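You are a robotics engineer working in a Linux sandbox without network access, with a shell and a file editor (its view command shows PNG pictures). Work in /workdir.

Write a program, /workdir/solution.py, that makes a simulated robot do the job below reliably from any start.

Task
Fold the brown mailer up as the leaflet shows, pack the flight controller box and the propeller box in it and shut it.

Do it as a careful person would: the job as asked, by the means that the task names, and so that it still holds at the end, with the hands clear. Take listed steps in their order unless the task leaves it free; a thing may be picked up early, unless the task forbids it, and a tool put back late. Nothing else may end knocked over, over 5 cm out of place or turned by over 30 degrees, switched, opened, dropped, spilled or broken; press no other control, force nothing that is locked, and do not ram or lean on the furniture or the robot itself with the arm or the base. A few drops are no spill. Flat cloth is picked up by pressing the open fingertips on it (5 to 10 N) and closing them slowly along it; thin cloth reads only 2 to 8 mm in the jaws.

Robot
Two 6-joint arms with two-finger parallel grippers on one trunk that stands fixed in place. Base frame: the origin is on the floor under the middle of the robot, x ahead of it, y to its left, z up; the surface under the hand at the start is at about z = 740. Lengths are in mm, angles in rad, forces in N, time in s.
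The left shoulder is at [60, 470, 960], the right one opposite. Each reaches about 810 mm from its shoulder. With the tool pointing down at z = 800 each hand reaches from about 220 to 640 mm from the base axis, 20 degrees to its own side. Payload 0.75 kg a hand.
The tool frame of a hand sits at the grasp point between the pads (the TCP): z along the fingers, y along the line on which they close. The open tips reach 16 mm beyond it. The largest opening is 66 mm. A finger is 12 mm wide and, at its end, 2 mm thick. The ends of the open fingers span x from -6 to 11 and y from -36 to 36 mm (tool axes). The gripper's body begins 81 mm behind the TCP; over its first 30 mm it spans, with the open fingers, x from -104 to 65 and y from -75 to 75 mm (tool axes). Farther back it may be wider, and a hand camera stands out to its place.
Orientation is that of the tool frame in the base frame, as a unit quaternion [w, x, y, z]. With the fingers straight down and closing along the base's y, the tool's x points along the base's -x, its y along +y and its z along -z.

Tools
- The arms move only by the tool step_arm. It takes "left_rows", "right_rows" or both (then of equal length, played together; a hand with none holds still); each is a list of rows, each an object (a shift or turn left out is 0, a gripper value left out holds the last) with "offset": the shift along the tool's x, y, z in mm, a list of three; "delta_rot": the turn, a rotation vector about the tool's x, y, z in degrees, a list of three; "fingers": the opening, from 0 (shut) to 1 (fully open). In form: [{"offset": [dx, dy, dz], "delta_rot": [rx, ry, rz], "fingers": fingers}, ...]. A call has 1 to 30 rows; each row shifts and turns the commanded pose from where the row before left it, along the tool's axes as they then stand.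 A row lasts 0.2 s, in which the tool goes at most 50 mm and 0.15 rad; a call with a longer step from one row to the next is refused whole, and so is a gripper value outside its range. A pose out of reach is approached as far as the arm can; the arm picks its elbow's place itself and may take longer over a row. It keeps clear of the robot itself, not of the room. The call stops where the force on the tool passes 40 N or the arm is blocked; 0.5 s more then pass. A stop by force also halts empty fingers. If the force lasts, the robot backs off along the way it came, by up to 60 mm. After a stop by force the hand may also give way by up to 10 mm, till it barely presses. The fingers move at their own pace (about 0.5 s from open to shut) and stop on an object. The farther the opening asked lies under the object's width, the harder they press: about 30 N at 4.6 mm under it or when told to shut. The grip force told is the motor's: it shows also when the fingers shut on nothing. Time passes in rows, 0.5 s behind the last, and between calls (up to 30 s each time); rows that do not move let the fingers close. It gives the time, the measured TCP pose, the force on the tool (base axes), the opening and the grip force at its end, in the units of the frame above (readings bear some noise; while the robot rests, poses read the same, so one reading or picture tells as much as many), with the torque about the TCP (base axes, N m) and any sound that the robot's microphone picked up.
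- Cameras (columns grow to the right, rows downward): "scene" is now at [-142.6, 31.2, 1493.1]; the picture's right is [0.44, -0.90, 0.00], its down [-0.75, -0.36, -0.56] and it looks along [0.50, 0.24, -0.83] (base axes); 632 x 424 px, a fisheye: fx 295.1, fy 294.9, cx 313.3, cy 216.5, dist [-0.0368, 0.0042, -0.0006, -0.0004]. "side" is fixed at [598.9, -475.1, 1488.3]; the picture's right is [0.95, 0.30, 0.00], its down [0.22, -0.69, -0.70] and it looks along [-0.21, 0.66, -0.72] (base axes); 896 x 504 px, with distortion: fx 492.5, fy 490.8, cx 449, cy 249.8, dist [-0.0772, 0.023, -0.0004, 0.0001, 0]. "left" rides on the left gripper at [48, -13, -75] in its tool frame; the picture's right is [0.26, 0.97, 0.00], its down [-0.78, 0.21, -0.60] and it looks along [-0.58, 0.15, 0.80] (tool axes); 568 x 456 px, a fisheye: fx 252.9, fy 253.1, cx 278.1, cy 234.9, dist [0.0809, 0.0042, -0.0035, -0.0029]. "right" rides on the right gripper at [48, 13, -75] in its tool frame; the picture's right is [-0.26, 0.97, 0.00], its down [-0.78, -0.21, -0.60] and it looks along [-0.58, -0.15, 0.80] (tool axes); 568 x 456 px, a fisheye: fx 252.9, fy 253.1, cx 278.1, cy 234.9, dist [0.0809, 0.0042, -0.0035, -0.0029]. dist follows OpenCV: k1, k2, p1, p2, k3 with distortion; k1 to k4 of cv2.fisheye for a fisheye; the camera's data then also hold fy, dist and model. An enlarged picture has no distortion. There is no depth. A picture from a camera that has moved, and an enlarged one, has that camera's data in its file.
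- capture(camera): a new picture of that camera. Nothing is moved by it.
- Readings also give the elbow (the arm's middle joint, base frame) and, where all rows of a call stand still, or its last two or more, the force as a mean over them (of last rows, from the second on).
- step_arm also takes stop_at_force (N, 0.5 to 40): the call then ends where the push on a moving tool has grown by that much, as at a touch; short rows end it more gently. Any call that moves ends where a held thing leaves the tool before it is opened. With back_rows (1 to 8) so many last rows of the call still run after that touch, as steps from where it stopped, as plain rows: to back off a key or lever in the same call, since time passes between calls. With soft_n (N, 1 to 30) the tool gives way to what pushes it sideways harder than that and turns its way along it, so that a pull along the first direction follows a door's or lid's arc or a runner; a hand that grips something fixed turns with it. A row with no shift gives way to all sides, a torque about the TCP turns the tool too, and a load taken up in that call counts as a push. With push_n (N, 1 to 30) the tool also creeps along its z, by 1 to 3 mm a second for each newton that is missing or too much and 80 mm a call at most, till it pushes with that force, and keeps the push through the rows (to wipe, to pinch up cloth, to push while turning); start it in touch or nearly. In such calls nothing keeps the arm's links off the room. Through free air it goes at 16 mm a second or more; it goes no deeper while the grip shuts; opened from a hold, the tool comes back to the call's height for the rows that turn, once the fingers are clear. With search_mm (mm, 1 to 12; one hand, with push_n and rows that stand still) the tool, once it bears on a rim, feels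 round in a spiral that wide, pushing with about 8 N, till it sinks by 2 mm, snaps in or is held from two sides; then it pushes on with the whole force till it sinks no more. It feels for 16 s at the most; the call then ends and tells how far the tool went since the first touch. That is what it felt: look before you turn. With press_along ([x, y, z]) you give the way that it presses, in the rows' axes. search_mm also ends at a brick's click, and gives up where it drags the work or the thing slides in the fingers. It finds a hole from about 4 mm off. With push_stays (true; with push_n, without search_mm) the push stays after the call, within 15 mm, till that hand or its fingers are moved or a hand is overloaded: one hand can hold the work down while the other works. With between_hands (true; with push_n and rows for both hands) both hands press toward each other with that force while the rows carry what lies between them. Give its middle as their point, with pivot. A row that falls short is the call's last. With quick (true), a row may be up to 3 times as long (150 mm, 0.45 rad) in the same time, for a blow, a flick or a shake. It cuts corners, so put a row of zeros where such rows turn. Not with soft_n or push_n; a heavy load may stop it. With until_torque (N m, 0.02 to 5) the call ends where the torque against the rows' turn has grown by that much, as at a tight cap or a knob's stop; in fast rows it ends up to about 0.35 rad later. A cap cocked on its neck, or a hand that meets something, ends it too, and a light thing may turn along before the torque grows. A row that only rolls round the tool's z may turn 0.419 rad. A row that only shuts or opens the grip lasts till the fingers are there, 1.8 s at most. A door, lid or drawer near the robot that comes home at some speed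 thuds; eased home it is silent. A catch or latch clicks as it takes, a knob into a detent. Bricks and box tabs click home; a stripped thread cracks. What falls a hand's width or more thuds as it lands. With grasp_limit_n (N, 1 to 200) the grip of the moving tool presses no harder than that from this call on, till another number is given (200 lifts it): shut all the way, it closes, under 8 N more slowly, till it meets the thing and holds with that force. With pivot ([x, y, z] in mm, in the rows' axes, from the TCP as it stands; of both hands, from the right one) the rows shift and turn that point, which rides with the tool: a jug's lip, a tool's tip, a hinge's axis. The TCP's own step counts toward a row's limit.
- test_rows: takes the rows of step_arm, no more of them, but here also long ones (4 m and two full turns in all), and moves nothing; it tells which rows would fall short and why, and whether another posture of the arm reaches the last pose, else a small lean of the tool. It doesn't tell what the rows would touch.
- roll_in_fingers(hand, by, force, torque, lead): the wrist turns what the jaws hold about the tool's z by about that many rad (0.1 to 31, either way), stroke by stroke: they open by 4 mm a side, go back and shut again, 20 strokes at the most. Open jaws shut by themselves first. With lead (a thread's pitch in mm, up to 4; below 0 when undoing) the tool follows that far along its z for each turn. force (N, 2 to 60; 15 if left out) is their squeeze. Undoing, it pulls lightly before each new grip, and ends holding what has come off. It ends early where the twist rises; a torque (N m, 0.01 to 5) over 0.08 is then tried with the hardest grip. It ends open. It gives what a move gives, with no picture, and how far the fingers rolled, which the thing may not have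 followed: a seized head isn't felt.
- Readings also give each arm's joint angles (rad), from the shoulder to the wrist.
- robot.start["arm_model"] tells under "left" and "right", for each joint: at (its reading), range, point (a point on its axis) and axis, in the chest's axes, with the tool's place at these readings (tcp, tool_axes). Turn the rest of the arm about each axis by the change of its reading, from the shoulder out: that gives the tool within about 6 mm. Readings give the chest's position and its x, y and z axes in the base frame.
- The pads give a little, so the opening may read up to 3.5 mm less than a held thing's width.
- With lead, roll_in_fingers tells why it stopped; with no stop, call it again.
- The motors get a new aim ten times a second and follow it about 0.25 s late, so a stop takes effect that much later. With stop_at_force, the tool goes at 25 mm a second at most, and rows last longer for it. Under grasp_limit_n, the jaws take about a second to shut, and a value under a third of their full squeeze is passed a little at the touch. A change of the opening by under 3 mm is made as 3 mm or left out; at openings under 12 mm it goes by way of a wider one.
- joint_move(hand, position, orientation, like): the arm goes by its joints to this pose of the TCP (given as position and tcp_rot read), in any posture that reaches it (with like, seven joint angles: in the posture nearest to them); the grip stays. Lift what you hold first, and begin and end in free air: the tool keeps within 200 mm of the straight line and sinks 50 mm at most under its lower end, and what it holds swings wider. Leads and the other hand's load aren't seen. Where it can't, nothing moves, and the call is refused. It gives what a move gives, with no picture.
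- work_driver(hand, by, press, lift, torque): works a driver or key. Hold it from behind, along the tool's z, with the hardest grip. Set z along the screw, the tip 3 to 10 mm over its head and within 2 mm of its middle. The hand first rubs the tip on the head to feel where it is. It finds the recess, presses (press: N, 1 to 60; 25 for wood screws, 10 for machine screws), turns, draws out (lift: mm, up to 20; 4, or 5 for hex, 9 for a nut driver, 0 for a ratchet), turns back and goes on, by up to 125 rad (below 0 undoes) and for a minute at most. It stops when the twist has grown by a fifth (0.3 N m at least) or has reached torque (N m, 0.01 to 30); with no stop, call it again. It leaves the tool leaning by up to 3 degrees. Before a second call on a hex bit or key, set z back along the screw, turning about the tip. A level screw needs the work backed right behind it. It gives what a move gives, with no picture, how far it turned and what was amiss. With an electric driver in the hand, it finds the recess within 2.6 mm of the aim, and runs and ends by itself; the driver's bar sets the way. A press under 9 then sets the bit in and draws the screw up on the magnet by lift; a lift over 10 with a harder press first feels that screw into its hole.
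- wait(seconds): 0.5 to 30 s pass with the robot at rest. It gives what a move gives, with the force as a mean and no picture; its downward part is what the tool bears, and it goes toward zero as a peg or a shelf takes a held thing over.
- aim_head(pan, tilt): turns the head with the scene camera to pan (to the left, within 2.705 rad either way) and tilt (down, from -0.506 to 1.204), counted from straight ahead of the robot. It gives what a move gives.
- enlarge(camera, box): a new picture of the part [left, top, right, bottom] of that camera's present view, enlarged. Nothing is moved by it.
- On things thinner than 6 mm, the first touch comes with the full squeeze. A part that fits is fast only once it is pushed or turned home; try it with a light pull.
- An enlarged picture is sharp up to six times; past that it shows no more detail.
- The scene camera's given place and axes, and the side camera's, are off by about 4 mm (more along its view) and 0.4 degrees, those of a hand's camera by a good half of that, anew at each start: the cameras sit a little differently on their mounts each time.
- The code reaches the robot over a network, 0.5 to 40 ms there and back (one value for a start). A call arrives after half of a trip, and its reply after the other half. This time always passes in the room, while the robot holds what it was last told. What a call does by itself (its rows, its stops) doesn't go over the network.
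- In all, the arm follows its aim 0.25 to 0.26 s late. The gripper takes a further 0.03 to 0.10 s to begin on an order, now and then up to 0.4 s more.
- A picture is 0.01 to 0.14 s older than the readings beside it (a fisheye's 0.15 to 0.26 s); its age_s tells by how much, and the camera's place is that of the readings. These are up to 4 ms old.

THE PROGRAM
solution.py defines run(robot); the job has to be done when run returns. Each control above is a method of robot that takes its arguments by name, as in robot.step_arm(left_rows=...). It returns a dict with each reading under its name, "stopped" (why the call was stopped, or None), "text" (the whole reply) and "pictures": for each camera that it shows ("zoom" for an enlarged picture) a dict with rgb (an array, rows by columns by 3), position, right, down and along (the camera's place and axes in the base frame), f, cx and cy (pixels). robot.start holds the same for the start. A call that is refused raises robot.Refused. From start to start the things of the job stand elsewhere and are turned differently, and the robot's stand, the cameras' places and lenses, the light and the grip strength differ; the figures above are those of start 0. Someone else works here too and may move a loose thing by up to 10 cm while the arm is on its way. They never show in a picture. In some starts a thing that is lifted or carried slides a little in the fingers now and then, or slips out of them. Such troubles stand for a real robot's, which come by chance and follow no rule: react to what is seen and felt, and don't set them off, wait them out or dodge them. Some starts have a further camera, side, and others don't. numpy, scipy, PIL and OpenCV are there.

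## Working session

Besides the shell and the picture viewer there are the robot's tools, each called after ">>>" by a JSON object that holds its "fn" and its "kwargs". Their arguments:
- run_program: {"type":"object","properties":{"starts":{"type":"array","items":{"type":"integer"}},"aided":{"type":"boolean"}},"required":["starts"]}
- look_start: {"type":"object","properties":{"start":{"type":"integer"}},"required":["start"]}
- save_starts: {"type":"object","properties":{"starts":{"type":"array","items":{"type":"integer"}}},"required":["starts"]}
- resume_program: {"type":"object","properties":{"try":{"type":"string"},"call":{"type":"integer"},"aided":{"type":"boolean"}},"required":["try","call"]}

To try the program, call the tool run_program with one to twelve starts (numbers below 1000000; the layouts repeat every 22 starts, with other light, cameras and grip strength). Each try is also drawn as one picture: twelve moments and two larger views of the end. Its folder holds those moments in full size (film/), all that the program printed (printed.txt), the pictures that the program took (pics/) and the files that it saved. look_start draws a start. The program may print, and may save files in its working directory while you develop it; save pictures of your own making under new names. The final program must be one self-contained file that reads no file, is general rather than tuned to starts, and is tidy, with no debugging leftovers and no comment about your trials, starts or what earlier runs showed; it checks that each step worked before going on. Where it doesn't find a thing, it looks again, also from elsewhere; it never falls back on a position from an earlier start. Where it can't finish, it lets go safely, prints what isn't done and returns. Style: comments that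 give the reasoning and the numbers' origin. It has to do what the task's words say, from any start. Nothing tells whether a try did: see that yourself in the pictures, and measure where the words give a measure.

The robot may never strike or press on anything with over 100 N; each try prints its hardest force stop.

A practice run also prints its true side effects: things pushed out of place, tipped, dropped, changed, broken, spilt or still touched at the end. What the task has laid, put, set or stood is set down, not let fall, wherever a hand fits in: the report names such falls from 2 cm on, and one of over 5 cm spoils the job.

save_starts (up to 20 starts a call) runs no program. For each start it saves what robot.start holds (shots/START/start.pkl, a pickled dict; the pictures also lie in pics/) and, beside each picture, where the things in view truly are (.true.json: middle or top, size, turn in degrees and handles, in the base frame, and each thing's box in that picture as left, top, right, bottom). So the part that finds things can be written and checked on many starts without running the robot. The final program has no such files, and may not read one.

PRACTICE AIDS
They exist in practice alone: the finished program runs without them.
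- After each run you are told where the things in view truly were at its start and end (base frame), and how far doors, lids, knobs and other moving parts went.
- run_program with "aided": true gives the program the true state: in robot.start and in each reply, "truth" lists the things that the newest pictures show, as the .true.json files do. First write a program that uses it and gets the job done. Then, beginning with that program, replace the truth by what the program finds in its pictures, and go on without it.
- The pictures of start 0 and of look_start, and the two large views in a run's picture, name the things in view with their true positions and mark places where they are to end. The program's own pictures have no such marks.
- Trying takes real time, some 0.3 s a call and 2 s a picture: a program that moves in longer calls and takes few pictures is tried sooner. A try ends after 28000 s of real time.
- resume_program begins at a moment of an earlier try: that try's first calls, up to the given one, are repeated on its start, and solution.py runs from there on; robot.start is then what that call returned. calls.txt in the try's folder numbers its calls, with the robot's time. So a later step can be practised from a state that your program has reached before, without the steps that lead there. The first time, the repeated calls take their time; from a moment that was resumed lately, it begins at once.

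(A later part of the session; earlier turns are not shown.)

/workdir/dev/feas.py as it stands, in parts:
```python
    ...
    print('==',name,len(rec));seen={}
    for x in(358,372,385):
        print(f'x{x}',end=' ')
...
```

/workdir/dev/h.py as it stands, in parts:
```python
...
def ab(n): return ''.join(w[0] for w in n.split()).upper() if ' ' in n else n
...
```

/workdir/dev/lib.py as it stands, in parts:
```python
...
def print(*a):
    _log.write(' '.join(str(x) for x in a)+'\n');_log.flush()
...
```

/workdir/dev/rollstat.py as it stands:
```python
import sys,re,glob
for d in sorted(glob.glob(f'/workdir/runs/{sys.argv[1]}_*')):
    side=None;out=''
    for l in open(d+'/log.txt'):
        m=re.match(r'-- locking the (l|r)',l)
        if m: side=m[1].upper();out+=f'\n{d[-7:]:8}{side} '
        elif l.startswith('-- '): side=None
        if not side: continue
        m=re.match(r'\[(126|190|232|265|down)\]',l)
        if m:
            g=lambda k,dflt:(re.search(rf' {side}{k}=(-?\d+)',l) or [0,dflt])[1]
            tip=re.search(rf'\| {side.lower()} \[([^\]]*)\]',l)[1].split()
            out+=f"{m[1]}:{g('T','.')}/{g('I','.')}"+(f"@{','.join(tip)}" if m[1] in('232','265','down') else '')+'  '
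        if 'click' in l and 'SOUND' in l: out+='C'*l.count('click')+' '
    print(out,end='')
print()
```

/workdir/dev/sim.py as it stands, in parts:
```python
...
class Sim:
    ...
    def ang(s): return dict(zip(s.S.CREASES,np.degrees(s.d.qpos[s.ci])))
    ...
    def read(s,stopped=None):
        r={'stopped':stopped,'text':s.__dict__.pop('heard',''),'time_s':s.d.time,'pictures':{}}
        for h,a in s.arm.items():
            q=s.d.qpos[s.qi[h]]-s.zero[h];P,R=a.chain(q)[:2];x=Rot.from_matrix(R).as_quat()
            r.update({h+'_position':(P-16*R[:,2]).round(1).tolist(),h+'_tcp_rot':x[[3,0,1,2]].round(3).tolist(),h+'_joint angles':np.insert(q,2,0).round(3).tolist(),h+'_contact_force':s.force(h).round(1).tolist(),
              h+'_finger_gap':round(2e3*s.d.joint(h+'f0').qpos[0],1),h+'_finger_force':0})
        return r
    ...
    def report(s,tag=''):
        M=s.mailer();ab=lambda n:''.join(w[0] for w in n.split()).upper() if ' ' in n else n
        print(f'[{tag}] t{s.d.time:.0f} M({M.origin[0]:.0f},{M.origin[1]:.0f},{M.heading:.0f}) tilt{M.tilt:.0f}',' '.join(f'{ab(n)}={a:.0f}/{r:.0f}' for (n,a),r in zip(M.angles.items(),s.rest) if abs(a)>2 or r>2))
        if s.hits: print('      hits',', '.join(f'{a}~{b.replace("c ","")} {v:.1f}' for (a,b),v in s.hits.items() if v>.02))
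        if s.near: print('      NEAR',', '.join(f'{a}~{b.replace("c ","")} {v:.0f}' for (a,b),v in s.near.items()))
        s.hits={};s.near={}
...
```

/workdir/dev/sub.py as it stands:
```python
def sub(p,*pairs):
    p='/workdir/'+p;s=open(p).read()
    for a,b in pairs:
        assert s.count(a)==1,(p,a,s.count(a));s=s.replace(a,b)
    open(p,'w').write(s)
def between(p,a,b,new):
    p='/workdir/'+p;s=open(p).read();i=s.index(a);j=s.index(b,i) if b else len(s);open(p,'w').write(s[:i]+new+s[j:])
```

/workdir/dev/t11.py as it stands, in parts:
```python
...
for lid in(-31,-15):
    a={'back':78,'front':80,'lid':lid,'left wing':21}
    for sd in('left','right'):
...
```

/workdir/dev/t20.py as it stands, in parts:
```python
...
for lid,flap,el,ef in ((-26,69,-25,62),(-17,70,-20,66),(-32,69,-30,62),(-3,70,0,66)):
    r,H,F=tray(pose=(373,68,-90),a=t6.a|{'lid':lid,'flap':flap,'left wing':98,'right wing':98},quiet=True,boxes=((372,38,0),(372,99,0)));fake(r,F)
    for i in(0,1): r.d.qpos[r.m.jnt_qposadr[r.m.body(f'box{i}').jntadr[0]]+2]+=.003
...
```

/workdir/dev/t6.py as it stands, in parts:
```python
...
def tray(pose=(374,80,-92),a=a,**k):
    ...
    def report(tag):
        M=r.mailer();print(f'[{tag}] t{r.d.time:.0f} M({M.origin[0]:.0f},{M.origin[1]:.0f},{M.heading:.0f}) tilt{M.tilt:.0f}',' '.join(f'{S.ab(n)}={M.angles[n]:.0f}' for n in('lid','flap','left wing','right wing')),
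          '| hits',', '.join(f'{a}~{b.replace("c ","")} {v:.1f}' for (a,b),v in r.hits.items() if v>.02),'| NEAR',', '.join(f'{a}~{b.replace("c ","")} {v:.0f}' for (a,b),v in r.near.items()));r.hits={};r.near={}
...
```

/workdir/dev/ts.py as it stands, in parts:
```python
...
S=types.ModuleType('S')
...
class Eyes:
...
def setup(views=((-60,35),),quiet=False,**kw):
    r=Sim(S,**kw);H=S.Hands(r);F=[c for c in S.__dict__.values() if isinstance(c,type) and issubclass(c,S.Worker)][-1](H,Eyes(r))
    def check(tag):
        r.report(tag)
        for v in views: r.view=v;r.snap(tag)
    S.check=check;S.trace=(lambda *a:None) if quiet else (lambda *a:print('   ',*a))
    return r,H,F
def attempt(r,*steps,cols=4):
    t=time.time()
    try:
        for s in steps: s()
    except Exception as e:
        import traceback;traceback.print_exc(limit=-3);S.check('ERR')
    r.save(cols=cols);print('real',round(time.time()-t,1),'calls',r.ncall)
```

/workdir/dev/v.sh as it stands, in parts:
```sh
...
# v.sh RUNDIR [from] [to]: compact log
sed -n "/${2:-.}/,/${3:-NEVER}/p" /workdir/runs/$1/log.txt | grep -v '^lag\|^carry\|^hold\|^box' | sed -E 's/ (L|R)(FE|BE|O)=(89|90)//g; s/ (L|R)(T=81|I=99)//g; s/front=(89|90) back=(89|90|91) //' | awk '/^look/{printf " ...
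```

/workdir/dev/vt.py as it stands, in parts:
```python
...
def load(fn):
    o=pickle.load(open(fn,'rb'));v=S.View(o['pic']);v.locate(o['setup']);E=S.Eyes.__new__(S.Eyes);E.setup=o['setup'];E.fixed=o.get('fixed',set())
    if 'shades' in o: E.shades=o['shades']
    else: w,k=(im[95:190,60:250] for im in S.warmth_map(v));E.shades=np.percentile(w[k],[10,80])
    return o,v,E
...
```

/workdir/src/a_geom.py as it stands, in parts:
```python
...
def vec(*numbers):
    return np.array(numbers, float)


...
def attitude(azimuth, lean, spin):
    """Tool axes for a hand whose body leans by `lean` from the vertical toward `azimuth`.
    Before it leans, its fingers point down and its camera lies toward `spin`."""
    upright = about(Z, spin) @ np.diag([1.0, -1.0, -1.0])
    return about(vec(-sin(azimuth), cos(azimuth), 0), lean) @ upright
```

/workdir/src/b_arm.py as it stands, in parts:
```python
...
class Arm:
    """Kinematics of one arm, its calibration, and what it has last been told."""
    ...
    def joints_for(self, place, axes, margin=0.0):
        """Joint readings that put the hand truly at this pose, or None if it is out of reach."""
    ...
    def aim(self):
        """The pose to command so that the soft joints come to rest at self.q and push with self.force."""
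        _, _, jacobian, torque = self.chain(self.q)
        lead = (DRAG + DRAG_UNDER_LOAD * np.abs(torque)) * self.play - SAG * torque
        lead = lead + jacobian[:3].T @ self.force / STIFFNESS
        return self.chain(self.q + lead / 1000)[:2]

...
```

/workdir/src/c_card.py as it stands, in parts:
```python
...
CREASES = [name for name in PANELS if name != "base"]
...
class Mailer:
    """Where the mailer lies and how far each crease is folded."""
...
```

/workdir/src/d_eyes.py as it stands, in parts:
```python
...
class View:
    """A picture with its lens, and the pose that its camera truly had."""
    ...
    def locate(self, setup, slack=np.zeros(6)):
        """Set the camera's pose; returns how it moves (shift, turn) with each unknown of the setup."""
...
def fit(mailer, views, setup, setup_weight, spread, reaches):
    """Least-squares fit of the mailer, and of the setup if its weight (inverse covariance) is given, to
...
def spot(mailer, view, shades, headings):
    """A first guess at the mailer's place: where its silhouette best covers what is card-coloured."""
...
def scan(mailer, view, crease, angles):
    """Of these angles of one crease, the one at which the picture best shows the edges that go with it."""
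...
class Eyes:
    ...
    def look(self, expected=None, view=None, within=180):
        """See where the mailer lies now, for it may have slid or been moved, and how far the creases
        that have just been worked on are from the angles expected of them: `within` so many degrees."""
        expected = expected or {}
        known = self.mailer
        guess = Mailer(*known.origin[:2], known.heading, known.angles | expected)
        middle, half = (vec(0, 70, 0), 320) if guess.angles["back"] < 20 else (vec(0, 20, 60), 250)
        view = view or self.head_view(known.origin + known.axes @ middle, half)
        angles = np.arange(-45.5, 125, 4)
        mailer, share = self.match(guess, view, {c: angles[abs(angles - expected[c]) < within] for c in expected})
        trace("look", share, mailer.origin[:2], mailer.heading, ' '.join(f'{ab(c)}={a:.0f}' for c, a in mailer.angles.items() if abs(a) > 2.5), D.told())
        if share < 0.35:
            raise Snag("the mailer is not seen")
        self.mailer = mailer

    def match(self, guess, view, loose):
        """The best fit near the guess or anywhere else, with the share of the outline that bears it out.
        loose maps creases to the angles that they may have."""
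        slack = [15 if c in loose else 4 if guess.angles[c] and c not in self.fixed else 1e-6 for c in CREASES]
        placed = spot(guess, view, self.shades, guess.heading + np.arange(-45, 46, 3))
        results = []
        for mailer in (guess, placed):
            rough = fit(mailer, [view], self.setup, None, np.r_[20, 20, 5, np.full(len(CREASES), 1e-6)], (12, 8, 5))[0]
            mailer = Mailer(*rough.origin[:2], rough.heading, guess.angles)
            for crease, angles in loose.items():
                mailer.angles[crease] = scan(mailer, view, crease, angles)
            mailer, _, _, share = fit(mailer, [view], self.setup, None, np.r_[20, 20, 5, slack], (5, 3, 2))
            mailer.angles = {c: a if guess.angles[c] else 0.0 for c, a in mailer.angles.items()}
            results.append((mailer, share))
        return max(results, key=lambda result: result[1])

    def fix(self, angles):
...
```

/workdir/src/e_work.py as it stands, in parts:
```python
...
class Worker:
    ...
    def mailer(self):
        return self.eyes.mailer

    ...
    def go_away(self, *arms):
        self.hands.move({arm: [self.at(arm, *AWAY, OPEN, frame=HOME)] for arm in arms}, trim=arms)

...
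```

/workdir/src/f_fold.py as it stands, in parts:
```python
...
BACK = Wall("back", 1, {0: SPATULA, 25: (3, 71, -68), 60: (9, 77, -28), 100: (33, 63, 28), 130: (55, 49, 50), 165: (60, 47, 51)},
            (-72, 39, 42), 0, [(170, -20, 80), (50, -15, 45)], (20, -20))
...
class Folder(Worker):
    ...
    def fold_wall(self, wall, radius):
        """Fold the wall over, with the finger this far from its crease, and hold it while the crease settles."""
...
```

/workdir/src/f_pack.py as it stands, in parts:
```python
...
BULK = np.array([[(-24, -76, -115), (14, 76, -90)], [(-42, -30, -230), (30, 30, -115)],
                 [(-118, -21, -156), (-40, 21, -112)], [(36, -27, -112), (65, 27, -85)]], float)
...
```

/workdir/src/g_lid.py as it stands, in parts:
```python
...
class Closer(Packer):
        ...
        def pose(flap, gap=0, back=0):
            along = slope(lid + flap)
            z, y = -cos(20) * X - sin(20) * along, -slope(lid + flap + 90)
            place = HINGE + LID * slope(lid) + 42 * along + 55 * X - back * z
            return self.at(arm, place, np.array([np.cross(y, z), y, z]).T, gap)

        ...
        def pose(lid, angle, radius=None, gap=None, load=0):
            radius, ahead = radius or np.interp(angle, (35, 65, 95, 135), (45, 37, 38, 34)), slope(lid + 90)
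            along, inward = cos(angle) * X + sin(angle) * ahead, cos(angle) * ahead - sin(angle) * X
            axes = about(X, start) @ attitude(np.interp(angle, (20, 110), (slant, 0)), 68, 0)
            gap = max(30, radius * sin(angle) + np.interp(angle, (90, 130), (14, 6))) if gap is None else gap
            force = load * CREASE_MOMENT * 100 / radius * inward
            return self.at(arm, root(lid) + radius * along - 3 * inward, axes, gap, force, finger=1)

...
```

```bash
cd /workdir && grep -a "\[158\]" runs/052_start{2,4,8,10}/log.txt | grep -av "front=1" | cut -c1-200; cat dev/t11.py | head -20; cat > dev/t24.py <<'E'
from ts import *
import sys
for hold in eval(sys.argv[1]):
    S.BACK=S.BACK._replace(holding=hold);print('==',hold)
    r,H,F=setup(pose=(372,84,-90),quiet=True);S.D=types.SimpleNamespace(stage=lambda n:0)
    for n in('lid','flap'): r.m.dof_armature[r.m.joint(n).dofadr[0]]=5e-5
    def report(tag):
        M=r.mailer();print(f'[{tag}] M({M.origin[0]:.0f},{M.origin[1]:.0f},{M.heading:.0f})',' '.join(f'{S.ab(n)}={M.angles[n]:.0f}' for n in('back','lid','flap','left wing','right wing')),
          '| hits',', '.join(f'{a}~{b.replace("c ","")} {v:.1f}' for (a,b),v in r.hits.items() if v>.02 and a[0]=='r'),'| NEAR',', '.join(f'{a}~{b.replace("c ","")} {v:.0f}' for (a,b),v in r.near.items()));r.hits={};r.near={}
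    r.report=report;F.go_away(*F.arms)
    attempt(r,F.lift_back_wall,lambda:S.check('lifted'),F.eyes.look,lambda:F.fold_wall(S.BACK,57),lambda:S.check('done'),cols=4)
E
cd dev; python3 t24.py "[(-72,39,42),(-55,39,42),(-72,33,42)]" 2>&1 | cut -c1-250
```

```text
runs/052_start2/log.txt:[158] M[376.0, 84.0, 741.0] y-89.0 t0 back=160 lid=-59 LBE=-74 LW=-12 RBE=-74  | l [ 89 -15 27] e[-4 0 1] F[-1 5 18] g66 | r [ 21 -22  3] e[-0 -2 -0] F[-2 1 20] g0
runs/052_start4/log.txt:[158] M[370.0, 93.0, 741.0] y-90.0 t0 back=160 lid=-58 LBE=-75 LW=-12 RBE=-75  | l [ 89 -13 29] e[-3 2 2] F[-1 5 17] g66 | r [ 21 -24  1] e[ 0 -1 -0] F[-4 2 21] g0
runs/052_start8/log.txt:[158] M[367.0, 83.0, 741.0] y-88.0 t0 back=145 lid=-38 LBE=-25  | l [91 -7 36] e[-1 8 9] F[ 1 6 23] g66 | r [ 24 -24  1] e[ 1 -2 -1] F[-2 2 17] g0
runs/052_start8/log.txt:[158] M[367.0, 82.0, 741.0] y-88.0 t0 back=160 lid=-57 LBE=-75 LW=-6 RBE=-75  | l [ 93 -13 30] e[1 4 2] F[-3 5 18] g66 | r [ 23 -23  1] e[ 1 -1 -0] F[-5 2 17] g0
runs/052_start10/log.txt:[158] M[368.0, 88.0, 741.0] y-88.0 t0 back=159 lid=-57 LBE=-71 LW=-26 RBE=-71  | l [ 84 -14 28] e[-8 1 1] F[-3 7 17] g66 | r [ 19 -25  4] e[-1 -3 -0] F[-1 1 19] g0
from t8 import *
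import sys
for lid in(-31,-15):
    a={'back':78,'front':80,'lid':lid,'left wing':21}
    for sd in('left','right'):
        for e in('front','back'): a[f'{sd} {e} ear']=90
    r,H,F=setup(pose=(372,84,-90),angles=a,quiet=True,views=((60,30),(150,30)));fake(r,F)
    for g in range(r.m.ngeom):
        if 'ear' in r.gn[g] and 'fore' not in r.gn[g]: r.m.geom_contype[g]=r.m.geom_conaffinity[g]=0
    F.go_away(*F.arms);F.eyes.look();S.check('0')
    attempt(r,lambda:F.stand_walls(F.left),lambda:S.check('end'),cols=4)
== (-72, 39, 42)
[in] M(372,84,-90) back=4 lid=3 flap=-0 LW=25 RW=-0 | hits right f~lid 16.2, right f~base 17.8 | NEAR 
[96] M(372,84,-90) back=93 lid=4 flap=0 LW=14 RW=0 | hits right f~base 16.7 | NEAR 
[lifted] M(372,84,-90) back=44 lid=-0 flap=-0 LW=14 RW=-0 | hits right f~base 16.4 | NEAR 
[behind] M(372,84,-90) back=44 lid=-0 flap=-0 LW=14 RW=-0 | hits right f~base 14.8 | NEAR right d405~plate 0, left rail~left wing 9
[110] M(372,84,-90) back=108 lid=-3 flap=0 LW=14 RW=0 | hits right f~base 14.0 | NEAR left rail~left wing 0, right d405~plate 0
[158] M(372,84,-90) back=139 lid=-27 flap=0 LW=14 RW=0 | hits right f~base 15.0, right rail~lid 4.1 | NEAR right d405~plate 0, right rail~lid -0, right rail~flap 0
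[done] M(372,84,-90) back=83 lid=-7 flap=-0 LW=14 RW=-0 | hits right f~base 13.4, right rail~lid 3.4 | NEAR right rail~lid -0, right rail~flap 0, right d405~plate 0, left rail~left wing 7
real 10.6 calls 34
== (-55, 39, 42)
[in] M(372,84,-90) back=4 lid=3 flap=-0 LW=25 RW=-0 | hits right f~lid 17.3, right f~base 18.7 | NEAR 
[96] M(372,84,-90) back=93 lid=4 flap=0 LW=14 RW=0 | hits right f~base 17.3 | NEAR 
[lifted] M(372,84,-90) back=44 lid=-0 flap=-0 LW=14 RW=-0 | hits right f~base 16.3 | NEAR 
[behind] M(372,84,-90) back=44 lid=-0 flap=-0 LW=14 RW=-0 | hits right f~base 17.5 | NEAR left rail~left wing 9
[110] M(372,84,-90) back=108 lid=-3 flap=0 LW=14 RW=0 | hits right f~base 15.7 | NEAR left rail~left wing 5
[158] M(372,84,-90) back=139 lid=-33 flap=0 LW=14 RW=0 | hits right f~base 16.6, right rail~lid 4.7 | NEAR right rail~lid -0, right rail~flap 8
[done] M(372,84,-90) back=83 lid=-11 flap=-0 LW=14 RW=-0 | hits right f~base 13.3, right rail~lid 2.7 | NEAR right rail~lid -0, right rail~flap 8, left rail~left wing 0
real 11.1 calls 34
== (-72, 33, 42)
[in] M(372,84,-90) back=4 lid=3 flap=-0 LW=25 RW=-0 | hits right f~lid 16.1, right f~base 18.2 | NEAR 
[96] M(372,84,-90) back=93 lid=4 flap=0 LW=14 RW=0 | hits right f~base 17.1 | NEAR 
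[lifted] M(372,84,-90) back=44 lid=-0 flap=-0 LW=14 RW=-0 | hits right f~base 16.7 | NEAR 
[behind] M(372,84,-90) back=44 lid=-0 flap=-0 LW=14 RW=-0 | hits right f~base 16.2 | NEAR left rail~left wing 9
[110] M(372,84,-90) back=108 lid=-3 flap=0 LW=14 RW=0 | hits right f~base 15.5 | NEAR left rail~left wing 5
[158] M(372,84,-90) back=139 lid=-34 flap=0 LW=14 RW=0 | hits right f~base 16.6, right rail~lid 5.0 | NEAR right rail~lid -0, right rail~flap 8
[done] M(372,84,-90) back=83 lid=-12 flap=-0 LW=14 RW=-0 | hits right f~base 14.8, right rail~lid 3.6 | NEAR right rail~lid -0, right rail~flap 8, left rail~left wing 5
real 8.8 calls 34
```

```bash
cd /workdir/dev && cat > t25.py <<'E'
from ts import S,np
import pickle,re,itertools,glob
for k in(2,4,6,8,10,11,15,17,18,21,27,31):
    st=pickle.load(open(f'/workdir/runs/052_start{k}/st_lift.pkl','rb'));a=S.Arm.__new__(S.Arm);a.__dict__.update(st['right'])
    L=open(f'/workdir/runs/052_start{k}/log.txt',errors='ignore').read()
    for part in L.split('-- raising the back wall')[1:]:
        part=part.split('\n-- ')[0].split('== stage')[0];al=re.findall(r'align \[\s*(\S+)\s+(\S+)\s+\S+\s*\] (\S+)',part)[-1];m=S.Mailer(372-float(al[0]),84-float(al[1]),-90-float(al[2]))
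        P=m.pose(S.vec(20,-20,4),S.attitude(*S.BACK.holding));a.q=a.joints_for(P.place,P.axes);o=''
        for f in(0,18):
            a.force=-f*S.Z;a.play=np.zeros(6);p,ax=a.aim();w=p-216*ax[:,2];o+=f' F{f} w{w.round()}'
            for b in S.BULK[1:3]:
                c=np.array(list(itertools.product(*b.T)))@ax.T+p;o+=f' {c[:,0].min():.0f}'
        print(k,o.replace('.',''),re.findall(r'short by (\d+)',part))
E
python3 t25.py
```

```text
2  F0 w[231  24 924] 181 187 F18 w[228  17 899] 178 183 []
4  F0 w[231  31 926] 182 188 F18 w[228  25 900] 179 184 []
6  F0 w[217  28 920] 168 173 F18 w[215  21 896] 165 168 []
8  F0 w[232  18 924] 183 186 F18 w[230  12 900] 180 181 []
8  F0 w[229  14 924] 179 181 F18 w[226   7 900] 176 176 []
10  F0 w[221  28 922] 173 182 F18 w[219  21 897] 170 178 []
11  F0 w[209  28 921] 159 161 F18 w[206  20 896] 156 156 ['19', '7']
11  F0 w[210  28 921] 161 162 F18 w[208  21 896] 158 157 ['13', '7']
11  F0 w[209  28 921] 160 162 F18 w[207  21 896] 157 157 ['12', '8']
15  F0 w[240  26 927] 192 202 F18 w[238  19 902] 189 198 []
17  F0 w[206  40 922] 157 162 F18 w[204  32 896] 154 158 ['5', '14', '39']
17  F0 w[203  24 921] 153 152 F18 w[200  17 897] 150 147 ['23', '6']
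17  F0 w[203  25 921] 154 152 F18 w[201  17 897] 151 148 ['4', '6']
18  F0 w[218  27 923] 169 173 F18 w[216  20 898] 166 168 ['4']
18  F0 w[215  23 923] 165 167 F18 w[213  15 898] 162 163 ['12']
21  F0 w[227  29 921] 179 188 F18 w[225  22 896] 176 183 []
27  F0 w[232  30 924] 183 192 F18 w[230  23 899] 180 187 []
31  F0 w[216  29 923] 167 170 F18 w[214  22 898] 164 165 ['7']
```

```bash
cd /workdir/dev && sed -i 's/for x in(358,372,385):/for x in eval(os.environ.get("XS","358,372,385")):/' feas.py && XS=372,385,395 YS=75,84,93 python3 feas.py lift back front ears roll 2>&1 | cut -c1-170
```

```text
== lift 54
x372  14/-19  19/-12  16/ -8 | 14/-19  16/-12  13/ -8 | 15/-19  13/-12  10/ -8 |
x385   9/ -6  16/  1  12/  5 | 10/ -6  13/  1   9/  5 | 11/ -6  10/  1   6/  5 |
x395   5/  4  14/ 11  10/ 15 |  6/  4  11/ 11   6/ 15 |  7/  4   7/ 11   3/ 15 |
     3 Br lift_back_wall:90 hold_blank:65 come:62#2
     1 r1 lift_back_wall:90 hold_blank:66 hold:231#0
== back 40
x372  26/-21  30/-17  20/-14 | 23/-21  27/-17  22/-14 | 20/-21  24/-17  23/-14 |
x385  24/ -8  28/ -4  19/ -1 | 22/ -8  26/ -4  20/ -1 | 19/ -8  23/ -4  22/ -1 |
x395  23/  2  27/  6  18/  9 | 20/  2  25/  6  20/  9 | 17/  2  22/  6  21/  9 |
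     6 Br fold_wall:123 hold_blank:65 come:62#3
== back2 36
x372  26/-21  30/-17  20/-14 | 23/-21  27/-17  22/-14 | 20/-21  24/-17  23/-14 |
x385  24/ -8  28/ -4  19/ -1 | 22/ -8  26/ -4  20/ -1 | 19/ -8  23/ -4  22/ -1 |
x395  23/  2  27/  6  18/  9 | 20/  2  25/  6  20/  9 | 17/  2  22/  6  21/  9 |
     6 Br fold_wall:123 hold_blank:65 come:62#3
== front 93
x372  14/ 15  15/  3  15/-23 |  9/ 15  10/  3  11/-23 |  4/ 15   6/  3   7/-23 |
x385  10/ 28  11/ 16  12/-10 |  6/ 28   7/ 16   8/-10 | -0/ 28   1/ 16   2/-10 |
x395   8/ 38   9/ 26   9/  0 |  2/ 38   4/ 26   4/  0 | -5/ 38  -3/ 26  -2/  0 |
     3 Bl fold_wall:121 lift_front_wall:110#0
     8 r1 fold_wall:121 lift_front_wall:114 hold_blank:66 hold:231#0
== earsL 92
x372  21/ 31  32/ 10  41/-11 | 22/ 31  32/ 10  40/-11 | 23/ 31  33/ 10  39/-11 |
x385  16/ 44  28/ 23  37/  2 | 17/ 44  28/ 23  38/  2 | 18/ 44  29/ 23  38/  2 |
x395  11/ 54  24/ 33  34/ 12 | 13/ 54  25/ 33  35/ 12 | 14/ 54  26/ 33  36/ 12 |
== earsR 74
x372  24/-16  21/  4   9/ 25 | 22/-16  19/  4   7/ 25 | 20/-16  18/  4   5/ 25 |
x385  23/ -3  17/ 17   4/ 38 | 21/ -3  16/ 17   1/ 38 | 19/ -3  14/ 17  -1/ 38 |
x395  23/  7  14/ 27  -1/ 48 | 21/  7  13/ 27  -4/ 48 | 19/  7  11/ 27  -6/ 48 |
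     3 Br fold_ears_on:176 fold_ear:164#2
     6 r1 fold_ears_on:176 fold_ear:164#2
== rollL 83
x372  21/ 63  20/ 63  19/ 58 | 18/ 63  17/ 63  15/ 58 | 14/ 63  13/ 63  11/ 58 |
x385  18/ 76  17/ 76  15/ 71 | 15/ 76  13/ 76  11/ 71 | 10/ 76   9/ 76   7/ 71 |
x395  16/ 86  14/ 86  12/ 81 | 12/ 86  10/ 86   8/ 81 |  7/ 86   5/ 86   2/ 81 |
     1 r1 roll_side:215 hold:231#0
== rollR 83
x372  35/ 58  40/ 63  41/ 63 | 36/ 58  38/ 63  38/ 63 | 34/ 58  35/ 63  36/ 63 |
x385  37/ 71  38/ 76  39/ 76 | 35/ 71  36/ 76  37/ 76 | 32/ 71  33/ 76  34/ 76 |
x395  36/ 81  37/ 86  37/ 86 | 33/ 81  34/ 86  35/ 86 | 30/ 81  32/ 86  32/ 86 |
```

```bash
cd /workdir && for k in 2 4 8 10 15 18 21 27 31; do grep -a -A3 "\[opened\]" runs/052_start$k/log.txt | grep -a "^look\|side view\|true" | sed -E 's/ (L|R)(FE|BE|O|T|I)=[0-9]+//g; s/front=(89|90) back=(89|90|91) //' | tr '\n' ' '; echo; done; python3 dev/rollstat.py 052 2>&1 | tail -28; cat src/z_run.py; grep -ah "^look" runs/052_*/log.txt | awk '{print $2}' | sort -n | awk '{a[NR]=$1} END{print a[1],a[2],a[3],a[4],a[5],a[6],a[10],a[20],a[int(NR/2)],NR}'
```

```text
look 0.54 [382.9  59.5] -93.3 lid=54 flap=-41 LW=101 RW=93        true M[387.0, 58.0] -94.0 RW=96 side view 90 78 
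look 0.46 [373.3  67.2] -94.38 lid=55 flap=-16 LW=107 RW=91        true M[374.0, 68.0] -94.0 LW=95 side view 90 81 
look 0.54 [369.5  66.9] -91.36 lid=54 flap=-42 LW=98 RW=93        true M[364.0, 66.0] -91.0 LW=96 side view 90 78 
look 0.49 [368.9  46.5] -96.54 lid=53 flap=-13 LW=97 RW=90        true M[366.0, 45.0] -96.0 RW=96 side view 90 78 
look 0.56 [384.7  62.4] -91.2 lid=55 flap=-41 LW=100 RW=91        true M[388.0, 61.0] -92.0 side view 90 75 
look 0.64 [381.4  66.3] -95.31 lid=126 flap=82 LW=98 RW=94        true M[377.0, 67.0] -95.0 side view 90 69 
look 0.52 [370.2  66.5] -92.29 lid=54 flap=-15 LW=96 RW=90        true M[370.0, 62.0] -93.0 LW=95 side view 90 78 
look 0.53 [373.1  60.3] -94.48 lid=59 flap=-22 LW=96 RW=91        true M[374.0, 60.0] -95.0 side view 90 78 
look 0.52 [366.8  70.7] -92.31 lid=53 flap=-42 LW=99 RW=91        true M[365.0, 69.0] -92.0 LW=95 side view 90 78 

start10 L 126:16/22  190:74/28  232:99/45@78,4,27  265:75/97@88,3,29  CC down:./.@91,1,18  
start10 R 126:17/21  190:76/24  232:99/45@77,8,26  265:73/.@89,4,28  CC down:./.@91,1,16  
start15 L 126:28/8  190:71/29  232:98/48@80,4,27  265:74/.@88,1,28  CC down:./.@91,-1,14  
start15 R 126:14/24  190:74/30  232:98/48@79,6,27  265:74/.@88,3,28  CC down:./.@91,-2,13  
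start18 L 126:23/12  190:70/36  232:98/50@79,6,24  265:70/106@89,3,31  CC down:./.@91,-0,17  
start18 R 126:23/12  190:88/13  232:99/44@77,7,25  265:70/108@92,8,36  CC down:./.@91,4,19  
_start2 L 126:24/8  190:71/29  232:98/47@78,5,27  265:70/107@91,4,31  CC down:./.@91,1,18  
_start2 R 126:25/12  190:87/14  232:99/46@79,7,25  265:70/105@90,3,29  CC down:./.@91,1,22  
start21 L 126:22/14  190:69/31  232:98/49@79,4,25  265:73/.@88,2,27  CC down:./.@90,-0,15  
start21 R 126:13/23  190:75/28  232:99/44@77,6,27  265:75/97@87,2,27  CC down:./.@91,1,14  
start27 L 126:22/13  190:69/32  232:97/50@79,5,25  265:./.@93,6,32  CC down:./.@92,1,17  
start27 R 126:24/12  190:89/11  232:99/44@77,6,24  265:74/.@89,4,27  CC down:./.@92,0,10  
start31 L 126:25/14  190:89/17  232:99/48@78,7,25  265:70/106@89,3,30  CC down:./.@92,-0,17  
start31 R 126:16/21  190:76/26  232:99/43@78,7,27  265:74/.@89,5,29  CC down:./.@93,4,14  
_start4 L 126:13/24  190:67/36  232:87/60@78,4,24  265:70/105@89,4,31  down:./.@91,2,18  CC 
_start4 R 126:21/13  190:85/14  232:99/44@77,5,25  265:70/105@91,5,34  CC down:./.@91,2,18  
_start6 L 126:24/11  190:68/32  232:83/65@79,4,25  265:71/104@89,2,29  CC down:./.@91,-2,14  
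_start6 R 126:12/28  190:71/36  232:98/47@78,5,24  265:73/.@89,3,25  CC down:./.@92,0,11  
_start8 L 126:21/14  190:70/34  232:98/48@78,5,25  265:74/.@89,4,27  CC down:./.@93,2,12  
_start8 R 126:22/12  190:88/11  232:99/42@76,6,25  265:72/102@90,5,36  CC down:./.@92,3,17  


def run(robot):
    hands = Hands(robot)
    worker = Closer(hands, Eyes(hands))
    steps = {
        "find the mailer": worker.survey,
        "slide it into reach": worker.make_room,
        "raise the back and the front wall": worker.raise_walls,
        "fold the ears in": worker.fold_ears,
        "lock the side walls": worker.roll_sides,
        "pack the two boxes": worker.pack_both,
        "fold the flap and the wings": worker.fold_lid_parts,
        "shut the lid": worker.shut,
    }
    for done, step in enumerate(steps.values()):
        try:
            step()
        except Trouble as trouble:
            print(f"Stopped, because {trouble}. Not done: {'; '.join(list(steps)[done:])}.")
            break
    else:
        print("The mailer is folded, packed and shut.")
    try:
        worker.draw_back()
    except Snag as snag:
        print(f"The hands are not all the way back: {snag}")
0.05 0.29 0.31 0.44 0.44 0.45 0.48 0.52 0.69 430
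```

```bash
cd /workdir && cat > /tmp/e.py <<'E'
import sys;sys.path.insert(0,'/workdir/dev')
from sub import sub,between
sub('/workdir/src/d_eyes.py',
('''        angles = np.arange(-45.5, 125, 4)
        mailer, share = self.match(guess, view, {c: angles[abs(angles - expected[c]) < within] for c in expected})
''','''        angles = np.arange(-45.5, 125, 4)
        loose = {c: angles[abs(angles - expected[c]) < within] for c in expected}
        mailer, share = self.match(guess, view, loose)
        if share < 0.5 and expected:        # the step may have had no effect
            mailer, share = max((mailer, share), self.match(known, view, loose), key=lambda result: result[1])
'''),
('''        """The best fit near the guess or anywhere else, with the share of the outline that bears it out.
        loose maps creases to the angles that they may have."""
        slack = [15 if c in loose else 4 if guess.angles[c] and c not in self.fixed else 1e-6 for c in CREASES]
        placed = spot(guess, view, self.shades, guess.heading + np.arange(-45, 46, 3))
        results = []
        for mailer in (guess, placed):
            rough = fit(mailer, [view], self.setup, None, np.r_[20, 20, 5, np.full(len(CREASES), 1e-6)], (12, 8, 5))[0]
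            mailer = Mailer(*rough.origin[:2], rough.heading, guess.angles)
            for crease, angles in loose.items():
                mailer.angles[crease] = scan(mailer, view, crease, angles)
            mailer, _, _, share = fit(mailer, [view], self.setup, None, np.r_[20, 20, 5, slack], (5, 3, 2))
            mailer.angles = {c: a if guess.angles[c] else 0.0 for c, a in mailer.angles.items()}
            results.append((mailer, share))
        return max(results, key=lambda result: result[1])
''','''        """The best fit near the guess or anywhere else."""
        placed = spot(guess, view, self.shades, guess.heading + np.arange(-45, 46, 3))
        return max((self.refine(mailer, view, loose) for mailer in (guess, placed)), key=lambda result: result[1])

    def refine(self, guess, view, loose):
        """The fit near the guess, with the share of the outline that bears it out. loose maps creases to the
        angles that they may have; creases that were never worked stay flat."""
        slack = [15 if c in loose else 4 if guess.angles[c] and c not in self.fixed else 1e-6 for c in CREASES]
        rough = fit(guess, [view], self.setup, None, np.r_[20, 20, 5, np.full(len(CREASES), 1e-6)], (12, 8, 5))[0]
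        mailer = Mailer(*rough.origin[:2], rough.heading, guess.angles)
        for crease, angles in loose.items():
            mailer.angles[crease] = scan(mailer, view, crease, angles)
        mailer, _, _, share = fit(mailer, [view], self.setup, None, np.r_[20, 20, 5, slack], (5, 3, 2))
        mailer.angles = {c: a if guess.angles[c] or c in loose else 0.0 for c, a in mailer.angles.items()}
        return mailer, share
'''))
E
python3 /tmp/e.py; cat > dev/t26.py <<'E'
from ts import S,np
import pickle,glob,time,types,cv2
rng=np.random.default_rng(0);ims=[]
for f in sorted(glob.glob('/workdir/runs/05[02]_start*/side*.pkl')):
    o=pickle.load(open(f,'rb'));v=S.View.__new__(S.View);a=S.Arm.__new__(S.Arm);a.name,a.side,a.shoulder='right',1,S.vec(60,-470,960)
    v.picture,v.arm,v.q,v.read_tool=o['pic'],a,o['q'],o['read_tool'];v.rgb=S.gaussian_filter(o['pic']['rgb'].astype(np.float32),(.7,.7,0));v.warmth=v.rgb[...,0]-v.rgb[...,2];v.light=v.rgb.mean(2);v.columns=slice(12,24);v.locate(o['setup'])
    E=S.Eyes.__new__(S.Eyes);E.setup,E.shades,E.fixed=o['setup'],o['shades'],o['fixed'];M,ang,_=o['truth'];s=''
    loose={'lid':np.arange(-42,91,3),'flap':np.arange(54,91,3)}
    for trial in range(3):
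        d=rng.normal(0,1,3)*(4,4,1.5)*(trial>0);x,y,h,A=o['est'];res=[]
        for lid in(90,45,-20):
            m,sh=E.refine(S.Mailer(x+d[0],y+d[1],h+d[2],A|{'lid':lid,'flap':80,'left wing':97,'right wing':97}),v,loose);res.append(f"{m.angles['lid']:.0f}/{m.angles['flap']:.0f}:{sh:.2f}")
        s+=' | '+' '.join(res)
    print(f.split('/')[3],{k:round(ang[k]) for k in('lid','flap') if k in ang},s)
E
cd dev; time python3 t26.py
```

```text
Traceback (most recent call last):
  File "/tmp/e.py", line 3, in <module>
    sub('/workdir/src/d_eyes.py',
    ~~~^^^^^^^^^^^^^^^^^^^^^^^^^^
  File "/workdir/dev/sub.py", line 2, in sub
    p='/workdir/'+p;s=open(p).read()
                      ~~~~^^^
FileNotFoundError: [Errno 2] No such file or directory: '/workdir//workdir/src/d_eyes.py'
Traceback (most recent call last):
  File "/workdir/dev/t26.py", line 12, in <module>
    m,sh=E.refine(S.Mailer(x+d[0],y+d[1],h+d[2],A|{'lid':lid,'flap':80,'left wing':97,'right wing':97}),v,loose);res.append(f"{m.angles['lid']:.0f}/{m.angles['flap']:.0f}:{sh:.2f}")
         ^^^^^^^^
AttributeError: 'Eyes' object has no attribute 'refine'

real	0m0.825s
user	0m0.936s
sys	0m0.052s
```

```bash
cd /workdir && sed -i "s#sub('/workdir/src#sub('src#" /tmp/e.py && python3 /tmp/e.py; cd dev; time python3 t26.py
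```

```text
050_start0 {}  | 90/69:0.50 90/77:0.51 90/78:0.47 | 90/72:0.49 90/77:0.52 90/79:0.54 | 90/73:0.50 90/77:0.52 90/77:0.52
050_start1 {}  | 92/68:0.48 91/64:0.48 91/63:0.43 | 91/68:0.53 91/66:0.48 92/71:0.48 | 92/67:0.49 91/65:0.50 91/64:0.49
050_start13 {}  | 90/66:0.53 90/63:0.48 90/67:0.52 | 90/68:0.51 90/67:0.51 90/68:0.52 | 90/69:0.53 90/58:0.51 90/71:0.53
050_start14 {}  | -21/78:0.58 -22/78:0.56 -21/78:0.59 | -21/79:0.57 -21/78:0.56 -21/78:0.60 | -21/78:0.59 -21/79:0.59 -21/78:0.59
050_start14 {}  | 91/71:0.51 91/74:0.50 91/75:0.53 | 91/70:0.51 91/72:0.52 91/72:0.51 | 91/71:0.52 91/72:0.52 91/73:0.51
050_start16 {}  | 90/76:0.58 90/77:0.56 90/77:0.56 | 90/76:0.57 90/77:0.57 90/75:0.56 | 90/76:0.57 90/76:0.57 90/56:0.53
050_start19 {}  | 90/69:0.52 90/74:0.57 90/74:0.56 | 90/75:0.53 90/77:0.54 91/73:0.56 | 90/73:0.56 91/75:0.55 90/74:0.55
050_start20 {}  | 90/76:0.50 90/76:0.50 90/72:0.50 | 90/75:0.52 90/76:0.53 90/76:0.51 | 90/78:0.54 90/76:0.52 90/75:0.52
050_start3 {}  | 92/63:0.50 91/66:0.57 92/67:0.51 | 92/68:0.51 92/67:0.47 92/67:0.43 | 92/68:0.52 91/65:0.57 92/67:0.50
050_start7 {}  | 90/71:0.52 90/71:0.54 90/72:0.53 | 90/72:0.53 90/71:0.51 90/71:0.51 | 90/71:0.52 90/70:0.53 90/70:0.53
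052_start10 {}  | 90/68:0.58 90/67:0.58 90/68:0.58 | 90/67:0.58 90/68:0.58 90/67:0.59 | 90/69:0.59 90/68:0.58 90/68:0.59
052_start15 {}  | 91/76:0.45 91/65:0.49 91/72:0.40 | 91/72:0.44 91/72:0.40 91/71:0.42 | 91/76:0.45 91/71:0.43 91/74:0.45
052_start18 {}  | 91/75:0.48 91/58:0.54 91/58:0.55 | 91/73:0.47 91/56:0.53 91/67:0.43 | 91/72:0.44 91/57:0.53 91/67:0.42
052_start2 {}  | 91/68:0.53 91/68:0.52 90/52:0.51 | 91/70:0.55 91/71:0.53 90/68:0.54 | 91/71:0.53 91/67:0.51 91/68:0.52
052_start21 {}  | 90/65:0.56 91/66:0.58 91/66:0.57 | 91/72:0.44 90/66:0.56 91/67:0.57 | 91/66:0.58 91/66:0.60 91/66:0.57
052_start27 {}  | 91/70:0.55 91/70:0.59 92/70:0.55 | 91/71:0.57 92/81:0.52 90/56:0.53 | 91/75:0.56 91/77:0.55 91/77:0.55
052_start31 {}  | 92/75:0.50 92/71:0.45 91/76:0.51 | 90/75:0.39 92/72:0.48 91/76:0.55 | 92/62:0.45 92/71:0.45 92/72:0.49
052_start4 {}  | 91/67:0.49 90/69:0.53 91/68:0.54 | 91/69:0.51 90/70:0.50 92/71:0.50 | 90/69:0.51 90/70:0.49 90/68:0.49
052_start6 {}  | 90/68:0.28 90/68:0.28 90/63:0.30 | -29/78:0.47 -29/90:0.45 -29/90:0.46 | 90/77:0.31 89/77:0.24 -24/102:0.26
052_start8 {}  | 91/57:0.57 91/70:0.56 92/71:0.49 | 92/62:0.48 91/72:0.56 92/70:0.47 | 92/68:0.50 92/71:0.53 92/70:0.49
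real	1m47.060s
user	1m49.360s
sys	0m0.096s
```

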